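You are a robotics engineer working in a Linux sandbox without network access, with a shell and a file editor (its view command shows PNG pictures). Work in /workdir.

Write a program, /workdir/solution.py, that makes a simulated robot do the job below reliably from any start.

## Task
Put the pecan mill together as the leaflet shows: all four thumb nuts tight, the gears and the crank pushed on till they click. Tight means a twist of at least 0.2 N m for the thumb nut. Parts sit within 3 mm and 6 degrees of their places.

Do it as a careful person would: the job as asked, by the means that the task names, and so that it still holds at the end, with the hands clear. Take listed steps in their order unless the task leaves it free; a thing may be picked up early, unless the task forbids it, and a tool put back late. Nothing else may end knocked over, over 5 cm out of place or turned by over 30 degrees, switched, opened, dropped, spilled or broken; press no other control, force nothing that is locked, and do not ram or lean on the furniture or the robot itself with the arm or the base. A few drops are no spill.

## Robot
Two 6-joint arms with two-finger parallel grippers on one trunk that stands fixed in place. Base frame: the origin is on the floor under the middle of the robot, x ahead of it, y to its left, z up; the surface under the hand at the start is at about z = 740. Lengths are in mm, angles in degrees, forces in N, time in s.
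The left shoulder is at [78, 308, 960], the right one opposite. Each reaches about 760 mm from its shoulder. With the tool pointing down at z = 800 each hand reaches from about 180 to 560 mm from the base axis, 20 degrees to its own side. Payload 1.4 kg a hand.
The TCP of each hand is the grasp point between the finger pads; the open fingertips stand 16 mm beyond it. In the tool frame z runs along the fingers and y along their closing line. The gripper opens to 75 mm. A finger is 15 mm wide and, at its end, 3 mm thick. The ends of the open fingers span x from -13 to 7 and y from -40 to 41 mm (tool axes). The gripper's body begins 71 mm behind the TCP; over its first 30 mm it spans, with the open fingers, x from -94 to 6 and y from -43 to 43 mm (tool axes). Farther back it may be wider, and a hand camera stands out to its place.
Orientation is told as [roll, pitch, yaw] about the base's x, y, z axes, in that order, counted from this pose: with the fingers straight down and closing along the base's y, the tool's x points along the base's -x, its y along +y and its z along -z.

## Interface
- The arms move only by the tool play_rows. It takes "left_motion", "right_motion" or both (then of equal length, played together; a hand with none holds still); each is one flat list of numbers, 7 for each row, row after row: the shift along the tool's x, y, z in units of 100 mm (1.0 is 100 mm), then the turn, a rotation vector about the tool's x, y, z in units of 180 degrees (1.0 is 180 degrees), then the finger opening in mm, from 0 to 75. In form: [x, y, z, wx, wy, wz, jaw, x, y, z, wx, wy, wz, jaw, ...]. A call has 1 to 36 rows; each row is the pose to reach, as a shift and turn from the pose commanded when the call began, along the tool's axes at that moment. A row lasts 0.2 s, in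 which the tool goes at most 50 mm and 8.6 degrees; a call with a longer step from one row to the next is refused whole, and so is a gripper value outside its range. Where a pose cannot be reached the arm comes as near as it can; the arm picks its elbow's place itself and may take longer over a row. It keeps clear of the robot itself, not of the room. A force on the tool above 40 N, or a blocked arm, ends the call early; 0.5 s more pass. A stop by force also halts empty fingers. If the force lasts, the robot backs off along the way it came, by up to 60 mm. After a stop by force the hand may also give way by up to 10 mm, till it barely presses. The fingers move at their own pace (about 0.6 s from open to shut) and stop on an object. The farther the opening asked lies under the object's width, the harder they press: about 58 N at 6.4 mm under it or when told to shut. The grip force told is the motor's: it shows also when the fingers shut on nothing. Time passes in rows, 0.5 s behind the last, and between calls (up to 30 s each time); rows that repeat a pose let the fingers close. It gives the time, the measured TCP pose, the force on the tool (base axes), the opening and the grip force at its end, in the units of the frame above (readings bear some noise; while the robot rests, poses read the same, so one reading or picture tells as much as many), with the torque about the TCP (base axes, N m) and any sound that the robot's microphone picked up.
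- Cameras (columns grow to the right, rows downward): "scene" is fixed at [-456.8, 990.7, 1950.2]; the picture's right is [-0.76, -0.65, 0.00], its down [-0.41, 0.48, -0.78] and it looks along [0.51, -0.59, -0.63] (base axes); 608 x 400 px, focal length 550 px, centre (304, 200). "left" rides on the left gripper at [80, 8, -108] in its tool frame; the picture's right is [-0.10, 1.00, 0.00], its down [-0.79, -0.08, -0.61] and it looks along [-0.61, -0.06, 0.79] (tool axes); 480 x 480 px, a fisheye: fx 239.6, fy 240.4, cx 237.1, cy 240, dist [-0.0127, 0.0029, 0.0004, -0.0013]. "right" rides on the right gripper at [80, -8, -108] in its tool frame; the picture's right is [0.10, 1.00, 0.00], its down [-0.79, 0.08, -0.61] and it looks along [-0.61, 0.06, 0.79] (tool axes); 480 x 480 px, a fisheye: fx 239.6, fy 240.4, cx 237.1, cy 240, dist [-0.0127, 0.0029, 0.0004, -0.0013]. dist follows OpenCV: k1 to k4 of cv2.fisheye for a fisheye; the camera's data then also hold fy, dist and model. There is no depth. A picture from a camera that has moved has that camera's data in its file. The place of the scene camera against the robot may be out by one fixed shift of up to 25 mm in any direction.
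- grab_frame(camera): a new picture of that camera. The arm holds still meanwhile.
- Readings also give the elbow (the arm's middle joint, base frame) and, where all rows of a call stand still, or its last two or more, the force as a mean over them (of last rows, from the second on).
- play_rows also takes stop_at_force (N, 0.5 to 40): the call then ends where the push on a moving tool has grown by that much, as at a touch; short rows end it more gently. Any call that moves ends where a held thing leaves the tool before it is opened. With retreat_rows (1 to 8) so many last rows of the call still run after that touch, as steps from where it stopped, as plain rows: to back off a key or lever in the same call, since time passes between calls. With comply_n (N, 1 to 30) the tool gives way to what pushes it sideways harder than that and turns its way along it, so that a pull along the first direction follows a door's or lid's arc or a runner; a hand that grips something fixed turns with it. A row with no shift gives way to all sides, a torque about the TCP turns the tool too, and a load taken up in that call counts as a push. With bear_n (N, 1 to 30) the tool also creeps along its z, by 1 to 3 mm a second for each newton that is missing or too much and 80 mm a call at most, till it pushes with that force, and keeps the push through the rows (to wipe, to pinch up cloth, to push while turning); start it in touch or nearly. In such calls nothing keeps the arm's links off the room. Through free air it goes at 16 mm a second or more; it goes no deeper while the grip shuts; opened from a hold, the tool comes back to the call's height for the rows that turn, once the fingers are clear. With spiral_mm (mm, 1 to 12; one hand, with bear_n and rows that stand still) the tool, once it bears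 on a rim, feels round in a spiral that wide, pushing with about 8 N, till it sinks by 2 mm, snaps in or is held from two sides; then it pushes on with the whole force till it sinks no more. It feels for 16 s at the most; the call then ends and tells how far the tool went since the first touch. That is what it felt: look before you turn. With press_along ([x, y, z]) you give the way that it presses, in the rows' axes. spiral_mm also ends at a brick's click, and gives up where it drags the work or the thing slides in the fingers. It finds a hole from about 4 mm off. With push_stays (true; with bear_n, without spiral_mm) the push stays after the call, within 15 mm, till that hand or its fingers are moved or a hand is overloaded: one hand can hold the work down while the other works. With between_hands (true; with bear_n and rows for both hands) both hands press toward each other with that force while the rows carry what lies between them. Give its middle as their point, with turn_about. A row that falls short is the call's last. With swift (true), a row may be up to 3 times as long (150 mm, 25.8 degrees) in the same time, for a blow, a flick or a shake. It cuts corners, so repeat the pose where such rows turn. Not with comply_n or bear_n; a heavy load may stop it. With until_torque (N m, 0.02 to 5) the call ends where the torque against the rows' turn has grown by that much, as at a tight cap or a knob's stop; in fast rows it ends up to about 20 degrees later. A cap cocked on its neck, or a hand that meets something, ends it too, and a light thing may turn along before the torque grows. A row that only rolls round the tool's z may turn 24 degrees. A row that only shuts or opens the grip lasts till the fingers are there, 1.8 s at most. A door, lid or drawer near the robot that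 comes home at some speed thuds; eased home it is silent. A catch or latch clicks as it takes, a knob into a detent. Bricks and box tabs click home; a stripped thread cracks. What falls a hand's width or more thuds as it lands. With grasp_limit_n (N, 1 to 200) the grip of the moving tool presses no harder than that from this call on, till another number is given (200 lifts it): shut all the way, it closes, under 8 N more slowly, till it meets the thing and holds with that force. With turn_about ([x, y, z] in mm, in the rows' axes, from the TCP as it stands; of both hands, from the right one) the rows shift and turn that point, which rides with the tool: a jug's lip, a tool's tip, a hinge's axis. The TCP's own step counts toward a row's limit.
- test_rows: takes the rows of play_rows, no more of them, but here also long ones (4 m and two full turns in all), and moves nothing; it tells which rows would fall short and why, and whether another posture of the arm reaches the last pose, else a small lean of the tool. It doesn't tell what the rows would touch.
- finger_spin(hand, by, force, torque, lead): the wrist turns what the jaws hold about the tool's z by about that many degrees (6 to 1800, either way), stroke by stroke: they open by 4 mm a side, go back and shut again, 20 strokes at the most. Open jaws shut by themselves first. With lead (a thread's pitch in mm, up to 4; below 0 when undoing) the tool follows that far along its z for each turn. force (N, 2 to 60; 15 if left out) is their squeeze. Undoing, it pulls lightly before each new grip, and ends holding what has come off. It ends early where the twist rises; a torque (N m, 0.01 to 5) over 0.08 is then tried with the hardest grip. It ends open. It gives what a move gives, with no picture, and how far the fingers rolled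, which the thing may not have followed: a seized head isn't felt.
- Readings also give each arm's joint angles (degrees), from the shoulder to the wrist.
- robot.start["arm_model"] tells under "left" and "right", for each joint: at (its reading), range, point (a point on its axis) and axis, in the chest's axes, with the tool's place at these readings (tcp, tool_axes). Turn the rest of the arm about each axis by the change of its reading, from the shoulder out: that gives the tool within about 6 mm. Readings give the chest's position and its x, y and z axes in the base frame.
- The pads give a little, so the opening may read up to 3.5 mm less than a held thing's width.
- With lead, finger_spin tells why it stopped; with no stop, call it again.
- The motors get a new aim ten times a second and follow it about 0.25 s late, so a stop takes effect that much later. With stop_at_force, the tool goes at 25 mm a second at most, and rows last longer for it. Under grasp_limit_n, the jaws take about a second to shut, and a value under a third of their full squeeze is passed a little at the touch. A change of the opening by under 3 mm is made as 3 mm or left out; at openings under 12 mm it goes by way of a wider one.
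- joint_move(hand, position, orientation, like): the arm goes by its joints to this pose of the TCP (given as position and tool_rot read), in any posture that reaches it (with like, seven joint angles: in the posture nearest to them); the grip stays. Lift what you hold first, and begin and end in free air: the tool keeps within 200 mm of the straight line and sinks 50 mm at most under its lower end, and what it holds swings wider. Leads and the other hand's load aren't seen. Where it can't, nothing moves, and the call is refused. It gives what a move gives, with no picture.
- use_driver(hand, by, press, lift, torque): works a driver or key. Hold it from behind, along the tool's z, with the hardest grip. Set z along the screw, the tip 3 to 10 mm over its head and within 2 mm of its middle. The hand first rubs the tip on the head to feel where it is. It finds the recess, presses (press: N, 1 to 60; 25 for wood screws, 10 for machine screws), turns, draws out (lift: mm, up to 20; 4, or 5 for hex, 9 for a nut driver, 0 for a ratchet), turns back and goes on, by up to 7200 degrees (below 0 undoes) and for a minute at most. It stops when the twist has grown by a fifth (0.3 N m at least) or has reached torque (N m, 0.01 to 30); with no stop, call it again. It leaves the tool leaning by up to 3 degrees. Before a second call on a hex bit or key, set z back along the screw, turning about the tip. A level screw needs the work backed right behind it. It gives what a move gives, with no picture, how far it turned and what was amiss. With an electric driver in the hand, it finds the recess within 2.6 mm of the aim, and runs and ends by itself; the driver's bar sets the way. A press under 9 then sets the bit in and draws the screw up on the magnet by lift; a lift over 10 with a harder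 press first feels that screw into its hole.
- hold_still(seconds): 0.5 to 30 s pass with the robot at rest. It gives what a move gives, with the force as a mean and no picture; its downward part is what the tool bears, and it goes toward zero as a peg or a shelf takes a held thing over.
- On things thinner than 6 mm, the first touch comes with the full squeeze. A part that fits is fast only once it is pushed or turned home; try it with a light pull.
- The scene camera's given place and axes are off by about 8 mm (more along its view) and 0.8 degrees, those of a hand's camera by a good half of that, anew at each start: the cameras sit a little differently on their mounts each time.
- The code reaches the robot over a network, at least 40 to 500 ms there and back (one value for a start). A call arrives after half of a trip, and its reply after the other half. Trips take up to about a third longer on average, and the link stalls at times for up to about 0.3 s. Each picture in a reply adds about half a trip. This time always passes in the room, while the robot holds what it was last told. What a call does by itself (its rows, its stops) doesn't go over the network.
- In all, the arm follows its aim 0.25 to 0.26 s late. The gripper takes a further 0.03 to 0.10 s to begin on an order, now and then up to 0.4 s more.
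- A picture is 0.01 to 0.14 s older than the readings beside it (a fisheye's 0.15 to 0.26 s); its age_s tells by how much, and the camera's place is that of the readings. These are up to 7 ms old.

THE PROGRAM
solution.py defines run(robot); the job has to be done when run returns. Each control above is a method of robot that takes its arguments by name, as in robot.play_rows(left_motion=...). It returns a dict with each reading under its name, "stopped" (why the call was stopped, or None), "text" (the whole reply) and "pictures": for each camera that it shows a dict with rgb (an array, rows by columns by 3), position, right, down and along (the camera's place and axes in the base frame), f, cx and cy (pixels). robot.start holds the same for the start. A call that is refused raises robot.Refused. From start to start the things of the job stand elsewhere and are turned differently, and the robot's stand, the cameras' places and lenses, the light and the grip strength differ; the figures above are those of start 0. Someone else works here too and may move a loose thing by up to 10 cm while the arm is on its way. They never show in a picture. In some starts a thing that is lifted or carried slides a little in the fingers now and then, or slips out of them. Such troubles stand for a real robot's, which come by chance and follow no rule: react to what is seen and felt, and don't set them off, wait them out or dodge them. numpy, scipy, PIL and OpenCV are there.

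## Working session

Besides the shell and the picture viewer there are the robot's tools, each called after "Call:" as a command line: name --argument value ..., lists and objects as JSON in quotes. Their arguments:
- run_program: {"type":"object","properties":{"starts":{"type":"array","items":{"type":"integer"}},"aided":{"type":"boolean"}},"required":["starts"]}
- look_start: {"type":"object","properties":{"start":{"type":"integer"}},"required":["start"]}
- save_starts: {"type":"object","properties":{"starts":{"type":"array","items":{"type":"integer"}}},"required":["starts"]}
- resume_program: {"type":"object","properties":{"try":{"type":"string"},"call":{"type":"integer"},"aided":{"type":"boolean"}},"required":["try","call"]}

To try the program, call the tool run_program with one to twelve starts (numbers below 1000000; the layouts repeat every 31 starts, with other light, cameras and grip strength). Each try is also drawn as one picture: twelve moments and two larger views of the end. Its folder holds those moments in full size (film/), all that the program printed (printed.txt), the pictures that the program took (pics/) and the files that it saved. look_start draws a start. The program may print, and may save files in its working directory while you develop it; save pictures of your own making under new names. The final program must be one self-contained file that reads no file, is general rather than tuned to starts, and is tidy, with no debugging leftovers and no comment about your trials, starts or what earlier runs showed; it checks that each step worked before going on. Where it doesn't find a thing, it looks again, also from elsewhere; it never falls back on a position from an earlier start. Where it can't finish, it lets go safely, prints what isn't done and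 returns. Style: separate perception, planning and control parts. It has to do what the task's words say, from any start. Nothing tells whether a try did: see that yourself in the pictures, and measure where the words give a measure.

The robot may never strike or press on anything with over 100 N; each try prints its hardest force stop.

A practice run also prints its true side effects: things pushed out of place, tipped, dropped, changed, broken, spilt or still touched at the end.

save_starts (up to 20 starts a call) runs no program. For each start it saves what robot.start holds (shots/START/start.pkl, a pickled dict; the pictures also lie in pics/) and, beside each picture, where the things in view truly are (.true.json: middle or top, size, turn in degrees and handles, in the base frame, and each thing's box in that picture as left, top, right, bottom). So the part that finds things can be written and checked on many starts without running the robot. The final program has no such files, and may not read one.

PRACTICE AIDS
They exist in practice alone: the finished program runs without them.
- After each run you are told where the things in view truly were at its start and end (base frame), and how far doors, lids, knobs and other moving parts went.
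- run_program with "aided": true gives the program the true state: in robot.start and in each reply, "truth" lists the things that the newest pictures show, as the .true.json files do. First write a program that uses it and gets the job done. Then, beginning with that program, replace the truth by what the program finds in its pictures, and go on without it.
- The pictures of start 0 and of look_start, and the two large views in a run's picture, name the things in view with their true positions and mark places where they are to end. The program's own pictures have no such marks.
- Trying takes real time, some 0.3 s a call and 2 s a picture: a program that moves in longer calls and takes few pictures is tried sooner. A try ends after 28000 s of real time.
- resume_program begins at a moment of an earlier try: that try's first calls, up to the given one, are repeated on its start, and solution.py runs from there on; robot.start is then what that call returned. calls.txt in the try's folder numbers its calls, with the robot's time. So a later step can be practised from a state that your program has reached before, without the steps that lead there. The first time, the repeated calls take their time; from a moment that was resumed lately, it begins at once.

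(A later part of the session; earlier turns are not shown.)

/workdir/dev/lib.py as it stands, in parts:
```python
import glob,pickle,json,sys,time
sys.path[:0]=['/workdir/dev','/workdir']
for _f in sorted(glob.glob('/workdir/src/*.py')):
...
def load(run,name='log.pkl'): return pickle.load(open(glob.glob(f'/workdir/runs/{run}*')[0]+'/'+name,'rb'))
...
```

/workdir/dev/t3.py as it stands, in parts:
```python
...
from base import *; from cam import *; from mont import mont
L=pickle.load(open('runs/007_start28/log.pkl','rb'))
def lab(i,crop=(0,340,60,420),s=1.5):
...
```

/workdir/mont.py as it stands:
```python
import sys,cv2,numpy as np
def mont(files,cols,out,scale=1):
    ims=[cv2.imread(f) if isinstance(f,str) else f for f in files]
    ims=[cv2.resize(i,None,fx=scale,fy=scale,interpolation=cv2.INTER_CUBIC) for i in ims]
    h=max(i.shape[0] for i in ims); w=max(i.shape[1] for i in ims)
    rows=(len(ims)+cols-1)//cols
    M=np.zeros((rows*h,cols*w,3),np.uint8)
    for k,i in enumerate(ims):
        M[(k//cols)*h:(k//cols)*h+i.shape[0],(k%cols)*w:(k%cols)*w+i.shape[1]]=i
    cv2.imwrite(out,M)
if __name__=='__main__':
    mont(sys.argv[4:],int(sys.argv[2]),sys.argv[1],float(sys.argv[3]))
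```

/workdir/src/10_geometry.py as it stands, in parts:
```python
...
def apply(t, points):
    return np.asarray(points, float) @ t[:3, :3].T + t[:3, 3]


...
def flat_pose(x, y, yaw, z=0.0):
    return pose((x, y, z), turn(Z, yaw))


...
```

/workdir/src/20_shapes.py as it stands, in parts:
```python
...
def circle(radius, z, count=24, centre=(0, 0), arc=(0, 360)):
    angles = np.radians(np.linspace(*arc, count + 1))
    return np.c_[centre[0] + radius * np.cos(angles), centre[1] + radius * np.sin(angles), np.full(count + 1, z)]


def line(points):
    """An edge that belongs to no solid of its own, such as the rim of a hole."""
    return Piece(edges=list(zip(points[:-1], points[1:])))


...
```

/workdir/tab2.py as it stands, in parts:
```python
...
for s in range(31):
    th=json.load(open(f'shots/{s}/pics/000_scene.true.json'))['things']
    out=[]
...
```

Call:
run_program --starts '[28]'

```text
start 28: the program ran to its end; ended at 111 s after 73 calls; force stops 0; side effects: none; picture: runs/010_start28/film.png
truly, at the start (base frame, mm): mill frame middle [454.0, 3.0, 824.0], turned -91.0 degrees; catch box middle [273.0, 127.0, 762.0], turned 6.0 degrees; white bearing middle [465.0, 313.0, 752.0], turned -129.0 degrees; blue bearing middle [269.0, 410.0, 757.0], turned 76.0 degrees; white bearing middle [280.0, 265.0, 758.0], turned -90.0 degrees; blue bearing middle [607.0, -29.0, 757.0], turned 135.0 degrees; black roller middle [471.0, 215.0, 769.0], turned -90.0 degrees; silver roller middle [463.0, 147.0, 769.0], turned -90.0 degrees; hopper middle [455.0, -232.0, 770.0], turned -91.0 degrees; finger guard middle [237.0, -489.0, 762.0], turned 124.0 degrees; hopper lid middle [390.0, -427.0, 758.0], turned 43.0 degrees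; black gear middle [254.0, -117.0, 750.0], turned 52.0 degrees; brass gear middle [236.0, -236.0, 750.0], turned 139.0 degrees; crank middle [263.0, -364.0, 751.0], turned 158.0 degrees; thumb nut middle [352.0, 1.0, 748.0], turned 179.0 degrees; thumb nut middle [271.0, -6.0, 748.0], turned -37.0 degrees
truly, at the end (base frame, mm): mill frame middle [454.0, 3.0, 824.0], turned -91.0 degrees; catch box middle [273.0, 127.0, 762.0], turned 6.0 degrees; white bearing middle [465.0, 313.0, 752.0], turned -129.0 degrees; blue bearing middle [269.0, 410.0, 757.0], turned 76.0 degrees; white bearing middle [280.0, 265.0, 758.0], turned -90.0 degrees; blue bearing middle [607.0, -29.0, 757.0], turned 135.0 degrees; black roller middle [471.0, 215.0, 769.0], turned -90.0 degrees; silver roller middle [463.0, 147.0, 769.0], turned -90.0 degrees; hopper middle [455.0, -232.0, 770.0], turned -91.0 degrees; finger guard middle [237.0, -489.0, 762.0], turned 124.0 degrees; hopper lid middle [390.0, -427.0, 758.0], turned 43.0 degrees; black gear middle [254.0, -117.0, 750.0], turned 52.0 degrees; brass gear middle [236.0, -236.0, 750.0], turned 139.0 degrees; crank middle [263.0, -364.0, 751.0], turned 158.0 degrees; thumb nut middle [352.0, 1.0, 748.0], turned 179.0 degrees; thumb nut middle [271.0, -6.0, 748.0], turned -37.0 degrees
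12  0.06] [0.1 0.6 4. ] [0.7, -0.8, 1.0]
down 93.0 [-0.01  0.01 -0.84  1.03 -0.12  0.06] [-0.5  0.3  3.5] [-0.2, -0.2, 0.3]
down 93.9 [-0.01 -0.02 -0.96  0.97 -0.12  0.06] [0.  0.5 3.8] [0.7, 0.6, 0.3]
down 94.8 [-0.01 -0.05 -0.77  0.82 -0.12  0.06] [-0.2  0.1  3.6] [1.4, 1.0, 0.8]
down 95.6 [ 0.09 -0.09 -0.88  0.96 -0.12  0.06] [-0.5  0.6  4. ] [0.0, 0.3, 0.0]
down 96.5 [ 0.09 -0.13 -0.79  1.   -0.12  0.06] [-0.6  0.6  4. ] [-0.3, -0.4, 0.6]
down 97.4 [ 0.09 -0.17 -0.79  0.95 -0.12  0.06] [-0.3  0.5  4. ] [-0.2, -0.2, 0.3]
down 98.2 [ 0.09 -0.21 -0.89  1.09 -0.12  0.06] [-0.8  0.7  4.5] [0.5, 0.2, 0.7]
down 99.1 [ 0.09 -0.26 -0.78  0.93 -0.12  0.06] [-0.6  0.6  4.7] [-0.7, -0.8, -0.4]
down 100.0 [ 0.09 -0.31 -0.87  0.97 -0.12  0.06] [-0.3  1.   5.5] [0.1, 0.7, 1.8]
y 100.9 [-0.04 -0.43 -0.61  0.82 -0.15 -0.06] [-0.4 -0.1  4.5] [-0.5, 0.1, 0.5]
y 101.7 [-0.06 -0.35 -0.45  0.78 -0.19 -0.19] [-0.5 -0.6  3.9] [-0.2, -1.7, -0.3]
y 102.6 [-0.09 -0.46 -0.29  0.74 -0.22 -0.31] [-0.8 -1.2  4. ] [-1.1, -1.0, -0.1]
y 103.5 [-0.22 -0.58 -0.13  0.69 -0.25 -0.43] [-1.2 -2.1  3.8] [-1.7, -0.3, 0.2]
y 104.3 [-0.35 -0.5   0.04  0.65 -0.29 -0.46] [-1.2 -2.9  2.6] [-0.7, -1.0, 0.2]
y 105.2 [-0.27 -0.42  0.1   0.61 -0.22 -0.38] [-1.8 -2.6  1.7] [-1.3, -1.3, 0.1]
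y 106.1 [-0.2  -0.54  0.16  0.56 -0.25 -0.4 ] [-1.9 -2.6  2. ] [-0.7, -0.8, -0.1]
y 107.0 [-0.23 -0.36  0.03  0.51 -0.28 -0.42] [-1.5 -1.9  1.7] [-1.2, -0.4, -0.5]
y 107.8 [-0.35 -0.49  0.2   0.47 -0.32 -0.55] [-1.5 -2.8  1.7] [-1.5, -1.0, 0.3]
y 108.7 [-0.38 -0.51  0.26  0.42 -0.35 -0.47] [-1.3 -2.8  1.4] [-1.6, -0.9, -1.0]
y 109.6 [-0.3  -0.53  0.03  0.37 -0.38 -0.49] [-0.5 -2.   2.4] [-1.5, -0.2, -0.5]
y 110.5 [-0.23 -0.45  0.    0.33 -0.41 -0.41] [-0.6 -1.   2.7] [-1.1, -0.7, 0.1]
time: 110.5
left_position: [248.8, 481.7, 998.7]
left_tool_rot: [0.2, -0.1, 30.2]
left_force: [0.0, -1.5, -0.9]
left_wrist_torque: [0.01, 0.02, 0.01]
left_grip_width: 75.0
left_gripper_force: 0.0
left_joint angles: [-41.8, 7.1, 0.0, 92.8, 80.0, 90.2, -11.6]
left_elbow: [98.8, 335.1, 1222.0]
right_position: [379.4, -89.0, 938.7]
right_tool_rot: [0.3, -15.1, 30.2]
right_force: [-1.1, -0.7, 0.1]
right_wrist_torque: [-0.01, -0.04, 0.03]
right_grip_width: 75.0
right_gripper_force: 0.1
right_joint angles: [33.3, 20.3, 0.0, 89.3, 55.3, 90.5, 3.0]
right_elbow: [153.0, -238.8, 1208.1]
right joints allow a turn about the tool's z of: [120.0, -120.0]
chest position: [0.2, 0.1, 960.0]
chest axes: [[1.0, 0.0, 0.0], [0.0, 1.0, 0.0], [0.0, 0.0, 1.0]]
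```

```bash
cd /workdir && cat runs/010*/printed.txt
```

```text
first 4.5 [-0.11 -0.92  0.78  0.53 -0.12  0.76] [-4.8 -2.7  1.3] [-0.8, -1.0, 0.4]
    5.7 [-0.11 -0.92  0.78  0.53 -0.12  0.66] [-4.8 -2.4  1.5] [-0.3, -0.4, 0.2] [-1.36, -0.94, -0.61]
approach [ 3  3  3 -3 -3 -3] 8.4 [ 0.19  0.68  0.58 -0.47 -0.52 -0.54] [-1.8  1.3 -6.8] [0.8, 0.2, 0.0]
approach [-3 -3 -3  3  3  3] 11.2 [-0.31 -0.62 -0.32  0.33  0.38  0.26] [ 1.9 -2.6  5.3] [-0.3, -0.2, 0.3]
approach [3 3 3 3 3 3] 13.9 [0.19 0.78 0.38 0.53 0.18 0.26] [-3.8 -1.1 -6.9] [0.8, 1.0, -0.3]
approach [ 3  3 -3  3  3 -3] 16.8 [ 0.29  0.68 -0.42  0.43  0.58 -0.64] [-0.2  0.2 -2.8] [1.7, 0.9, 0.8]
approach [-3  3  3 -3  3  3] 19.5 [-0.11  0.68  0.58 -0.27  0.48  0.56] [ 0.1 -2.2 -7.1] [-1.4, -1.2, -0.8]
approach [ 3 -3 -3  3 -3  3] 22.3 [ 0.29 -0.82 -0.22  0.43 -0.42  0.26] [-2.3  2.   5.7] [0.6, -0.3, 1.1]
approach [-3 -3 -3 -3 -3 -3] 25.0 [-0.31 -0.82 -0.32 -0.47 -0.42 -0.24] [3.5 1.2 6.9] [-0.4, 0.3, 0.5]
approach [-3 -3 -3  3  3  3] 27.8 [-0.01 -0.62 -0.42  0.43  0.78  0.66] [ 1.2 -1.6  5.4] [-1.3, 0.1, 0.7]
dither 6 31.1 [ 0.19  0.28  0.18 -0.07  0.08  0.26] [-1.2  1.2 -2.6] [0.2, -0.6, -0.2]
dither 6 34.6 [ 0.19  0.38  0.08 -0.17  0.08  0.26] [-0.5  1.5 -3.4] [1.0, 0.8, 0.6]
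dither 6 38.0 [ 0.09  0.28  0.28 -0.07 -0.02 -0.04] [-1.4  0.  -3.2] [0.6, -0.5, -0.9]
dither 6 41.3 [ 0.19  0.38 -0.22  0.23 -0.02  0.06] [-0.8  1.2 -1.5] [-0.4, -0.1, 0.1]
dither 6 44.7 [ 0.09  0.18 -0.22  0.43 -0.02  0.26] [-0.9  0.4 -0.4] [0.5, 0.9, 0.3]
dither 10 48.8 [ 0.09 -0.02  0.08  0.23 -0.02 -0.04] [-1.6  0.2 -0.4] [0.3, 0.0, -0.3]
dither 10 53.0 [ 0.09  0.28 -0.02  0.03 -0.02  0.06] [-0.3  0.7 -1.9] [-1.0, -0.1, -2.4]
dither 10 57.1 [ 0.19  0.08  0.18  0.13 -0.02 -0.04] [-1.5 -0.1 -1.7] [-1.2, 0.1, 0.8]
dither 10 61.5 [ 0.29  0.38 -0.02  0.13  0.08  0.06] [-1.3  1.2 -2.5] [0.4, 0.6, -0.3]
dither 10 65.6 [ 0.09  0.08 -0.02  0.13 -0.02 -0.04] [-0.4  0.9 -0.4] [0.1, 0.1, 0.1]
dither 13 70.3 [0.09 0.18 0.08 0.03 0.08 0.06] [-0.4  0.3 -1.4] [0.5, 0.1, -0.2]
dither 13 75.1 [ 0.09 -0.12  0.08  0.23 -0.22 -0.04] [-1.5  0.2 -0.1] [-0.8, 0.3, -0.5]
dither 13 79.8 [-0.01 -0.02  0.08  0.23 -0.12 -0.04] [-1.1 -0.5 -0.8] [0.5, 0.6, 0.4]
dither 13 84.6 [-0.01  0.08 -0.02  0.03 -0.12 -0.04] [ 0.   0.3 -0.4] [-0.4, -0.5, -0.7]
dither 13 89.5 [ 0.09  0.08  0.08  0.03 -0.02  0.06] [-0.6  0.6 -1. ] [0.3, 0.7, -0.4]
down 90.4 [-0.01  0.07 -0.36  0.38 -0.12  0.06] [-0.2  0.5  0.7] [-0.9, -0.4, 0.4]
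down 91.3 [-0.01  0.05 -0.79  0.83 -0.12  0.06] [-0.1  0.3  2.7] [-0.7, 0.3, 0.2]
down 92.2 [-0.01  0.03 -1.02  0.98 -0.12  0.06] [0.1 0.6 4. ] [0.7, -0.8, 1.0]
down 93.0 [-0.01  0.01 -0.84  1.03 -0.12  0.06] [-0.5  0.3  3.5] [-0.2, -0.2, 0.3]
down 93.9 [-0.01 -0.02 -0.96  0.97 -0.12  0.06] [0.  0.5 3.8] [0.7, 0.6, 0.3]
down 94.8 [-0.01 -0.05 -0.77  0.82 -0.12  0.06] [-0.2  0.1  3.6] [1.4, 1.0, 0.8]
down 95.6 [ 0.09 -0.09 -0.88  0.96 -0.12  0.06] [-0.5  0.6  4. ] [0.0, 0.3, 0.0]
down 96.5 [ 0.09 -0.13 -0.79  1.   -0.12  0.06] [-0.6  0.6  4. ] [-0.3, -0.4, 0.6]
down 97.4 [ 0.09 -0.17 -0.79  0.95 -0.12  0.06] [-0.3  0.5  4. ] [-0.2, -0.2, 0.3]
down 98.2 [ 0.09 -0.21 -0.89  1.09 -0.12  0.06] [-0.8  0.7  4.5] [0.5, 0.2, 0.7]
down 99.1 [ 0.09 -0.26 -0.78  0.93 -0.12  0.06] [-0.6  0.6  4.7] [-0.7, -0.8, -0.4]
down 100.0 [ 0.09 -0.31 -0.87  0.97 -0.12  0.06] [-0.3  1.   5.5] [0.1, 0.7, 1.8]
y 100.9 [-0.04 -0.43 -0.61  0.82 -0.15 -0.06] [-0.4 -0.1  4.5] [-0.5, 0.1, 0.5]
y 101.7 [-0.06 -0.35 -0.45  0.78 -0.19 -0.19] [-0.5 -0.6  3.9] [-0.2, -1.7, -0.3]
y 102.6 [-0.09 -0.46 -0.29  0.74 -0.22 -0.31] [-0.8 -1.2  4. ] [-1.1, -1.0, -0.1]
y 103.5 [-0.22 -0.58 -0.13  0.69 -0.25 -0.43] [-1.2 -2.1  3.8] [-1.7, -0.3, 0.2]
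y 104.3 [-0.35 -0.5   0.04  0.65 -0.29 -0.46] [-1.2 -2.9  2.6] [-0.7, -1.0, 0.2]
y 105.2 [-0.27 -0.42  0.1   0.61 -0.22 -0.38] [-1.8 -2.6  1.7] [-1.3, -1.3, 0.1]
y 106.1 [-0.2  -0.54  0.16  0.56 -0.25 -0.4 ] [-1.9 -2.6  2. ] [-0.7, -0.8, -0.1]
y 107.0 [-0.23 -0.36  0.03  0.51 -0.28 -0.42] [-1.5 -1.9  1.7] [-1.2, -0.4, -0.5]
y 107.8 [-0.35 -0.49  0.2   0.47 -0.32 -0.55] [-1.5 -2.8  1.7] [-1.5, -1.0, 0.3]
y 108.7 [-0.38 -0.51  0.26  0.42 -0.35 -0.47] [-1.3 -2.8  1.4] [-1.6, -0.9, -1.0]
y 109.6 [-0.3  -0.53  0.03  0.37 -0.38 -0.49] [-0.5 -2.   2.4] [-1.5, -0.2, -0.5]
y 110.5 [-0.23 -0.45  0.    0.33 -0.41 -0.41] [-0.6 -1.   2.7] [-1.1, -0.7, 0.1]
time: 110.5
left_position: [248.8, 481.7, 998.7]
left_tool_rot: [0.2, -0.1, 30.2]
left_force: [0.0, -1.5, -0.9]
left_wrist_torque: [0.01, 0.02, 0.01]
left_grip_width: 75.0
left_gripper_force: 0.0
left_joint angles: [-41.8, 7.1, 0.0, 92.8, 80.0, 90.2, -11.6]
left_elbow: [98.8, 335.1, 1222.0]
right_position: [379.4, -89.0, 938.7]
right_tool_rot: [0.3, -15.1, 30.2]
right_force: [-1.1, -0.7, 0.1]
right_wrist_torque: [-0.01, -0.04, 0.03]
right_grip_width: 75.0
right_gripper_force: 0.1
right_joint angles: [33.3, 20.3, 0.0, 89.3, 55.3, 90.5, 3.0]
right_elbow: [153.0, -238.8, 1208.1]
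right joints allow a turn about the tool's z of: [120.0, -120.0]
chest position: [0.2, 0.1, 960.0]
chest axes: [[1.0, 0.0, 0.0], [0.0, 1.0, 0.0], [0.0, 0.0, 1.0]]
```

```bash
cd /workdir && head -c 1500 runs/010_start28/calls.txt; echo; cat runs/007_start28/pics/006_right.json; cat > /tmp/a.py <<'E'
import sys; sys.path.insert(0,'/workdir/dev')
from lib import *
l=load('007_start28')
mont([x['pic']['rgb'][:,:,::-1].copy() for x in l[20:27]],4,'v/a.png')
M=[]
for s in range(31):
    im=np.full((330,480,3),255,np.uint8); k=.36
    P=lambda p:(int(240-p[1]*k),int(320-p[0]*k))
    for sy in (300,-300):
        cv2.circle(im,P((60,sy)),3,(0,0,0),-1); cv2.circle(im,P((60,sy)),int(435*k),(220,220,220)); cv2.circle(im,P((60,sy)),int(660*k),(220,220,220))
    for t in json.load(open(f'shots/{s}/pics/000_scene.true.json'))['things']:
        n=t['name']; sx,sy=t['size'][:2]
        if 'roller' in n: sy=t['size'][2]
        T=flat_pose(*t['centre'][:2],t['yaw']); c=(0,0,220) if 'frame' in n else (255,0,0) if 'blue' in n else (170,170,170) if 'white' in n or 'silver' in n else (0,130,200) if 'box' in n or 'brass' in n else (0,0,0) if 'nut' in n or 'black' in n else (0,140,0)
        pts=apply(T,[(a*sx/2,b*sy/2,0) for a,b in ((1,1),(1,-1),(-1,-1),(-1,1))])
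        cv2.polylines(im,[np.array([P(p) for p in pts])],True,c,1 if 'nut' not in n else 2)
        if 'frame' in n or 'box' in n: cv2.line(im,P(T[:3,3]),P(apply(T,(0,-sy/2-20,0))),c)
    cv2.putText(im,str(s),(5,20),0,.7,(0,0,0),2); cv2.rectangle(im,(0,0),(479,329),(0,0,0)); M.append(im)
mont(M[:16],4,'v/b.png'); mont(M[16:],4,'v/c.png')
E
python3 /tmp/a.py
```

```text
1 2.8 s play_rows
2 4.5 s play_rows
3 5.7 s hold_still
4 6.7 s play_rows
5 8.4 s play_rows
6 9.5 s play_rows
7 11.2 s play_rows
8 12.2 s play_rows
9 13.9 s play_rows
10 15.1 s play_rows
11 16.8 s play_rows
12 17.8 s play_rows
13 19.5 s play_rows
14 20.6 s play_rows
15 22.3 s play_rows
16 23.3 s play_rows
17 25.0 s play_rows
18 26.1 s play_rows
19 27.8 s play_rows
20 28.8 s play_rows
21 31.1 s play_rows
22 32.4 s play_rows
23 34.6 s play_rows
24 35.7 s play_rows
25 38.0 s play_rows
26 39.0 s play_rows
27 41.3 s play_rows
28 42.4 s play_rows
29 44.7 s play_rows
30 45.7 s play_rows
31 48.8 s play_rows
32 49.9 s play_rows
33 53.0 s play_rows
34 54.0 s play_rows
35 57.1 s play_rows
36 58.2 s play_rows
37 61.5 s play_rows
38 62.5 s play_rows
39 65.6 s play_rows
40 66.7 s play_rows
41 70.3 s play_rows
42 71.4 s play_rows
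43 75.1 s play_rows
44 76.2 s play_rows
45 79.8 s play_rows
46 80.9 s play_rows
47 84.6 s play_rows
48 85.9 s play_rows
49 89.5 s play_rows
50 90.4 s play_rows
51 91.3 s play_rows
52 92.2 s play_rows
53 93.0 s play_rows
54 93.9 s play_rows
55 94.8 s play_rows
56 95.6 s play_rows
57 96.5 s play_rows
58 97.4 s play_rows
59 98.2 s play_rows
60 99.1 s play_rows
61 100.0 s play_rows
62 100.9 s play_rows
63 101.7 s play_rows
64 102.6 s play_rows
65 103.5 s play_rows
66 104.3 s play_rows
67 105.2 s play_rows
68 106.1 s play_rows
69 107.0 s play_rows
70 107.8 s play_rows
71 108.7 s play_rows
72 109.6 s play_rows
73 110.5 s play_rows

{"position": [300.1, -25.1, 1031.0], "right": [-0.2612, 0.9649, -0.0298], "down": [0.5187, 0.1663, 0.8387], "along": [0.8141, 0.2036, -0.5439], "f": 239.6, "cx": 237.1, "cy": 240.0, "fy": 240.4, "dist": [-0.0127, 0.0029, 0.0004, -0.0013], "model": "fisheye", "age_s": 0.232}
```

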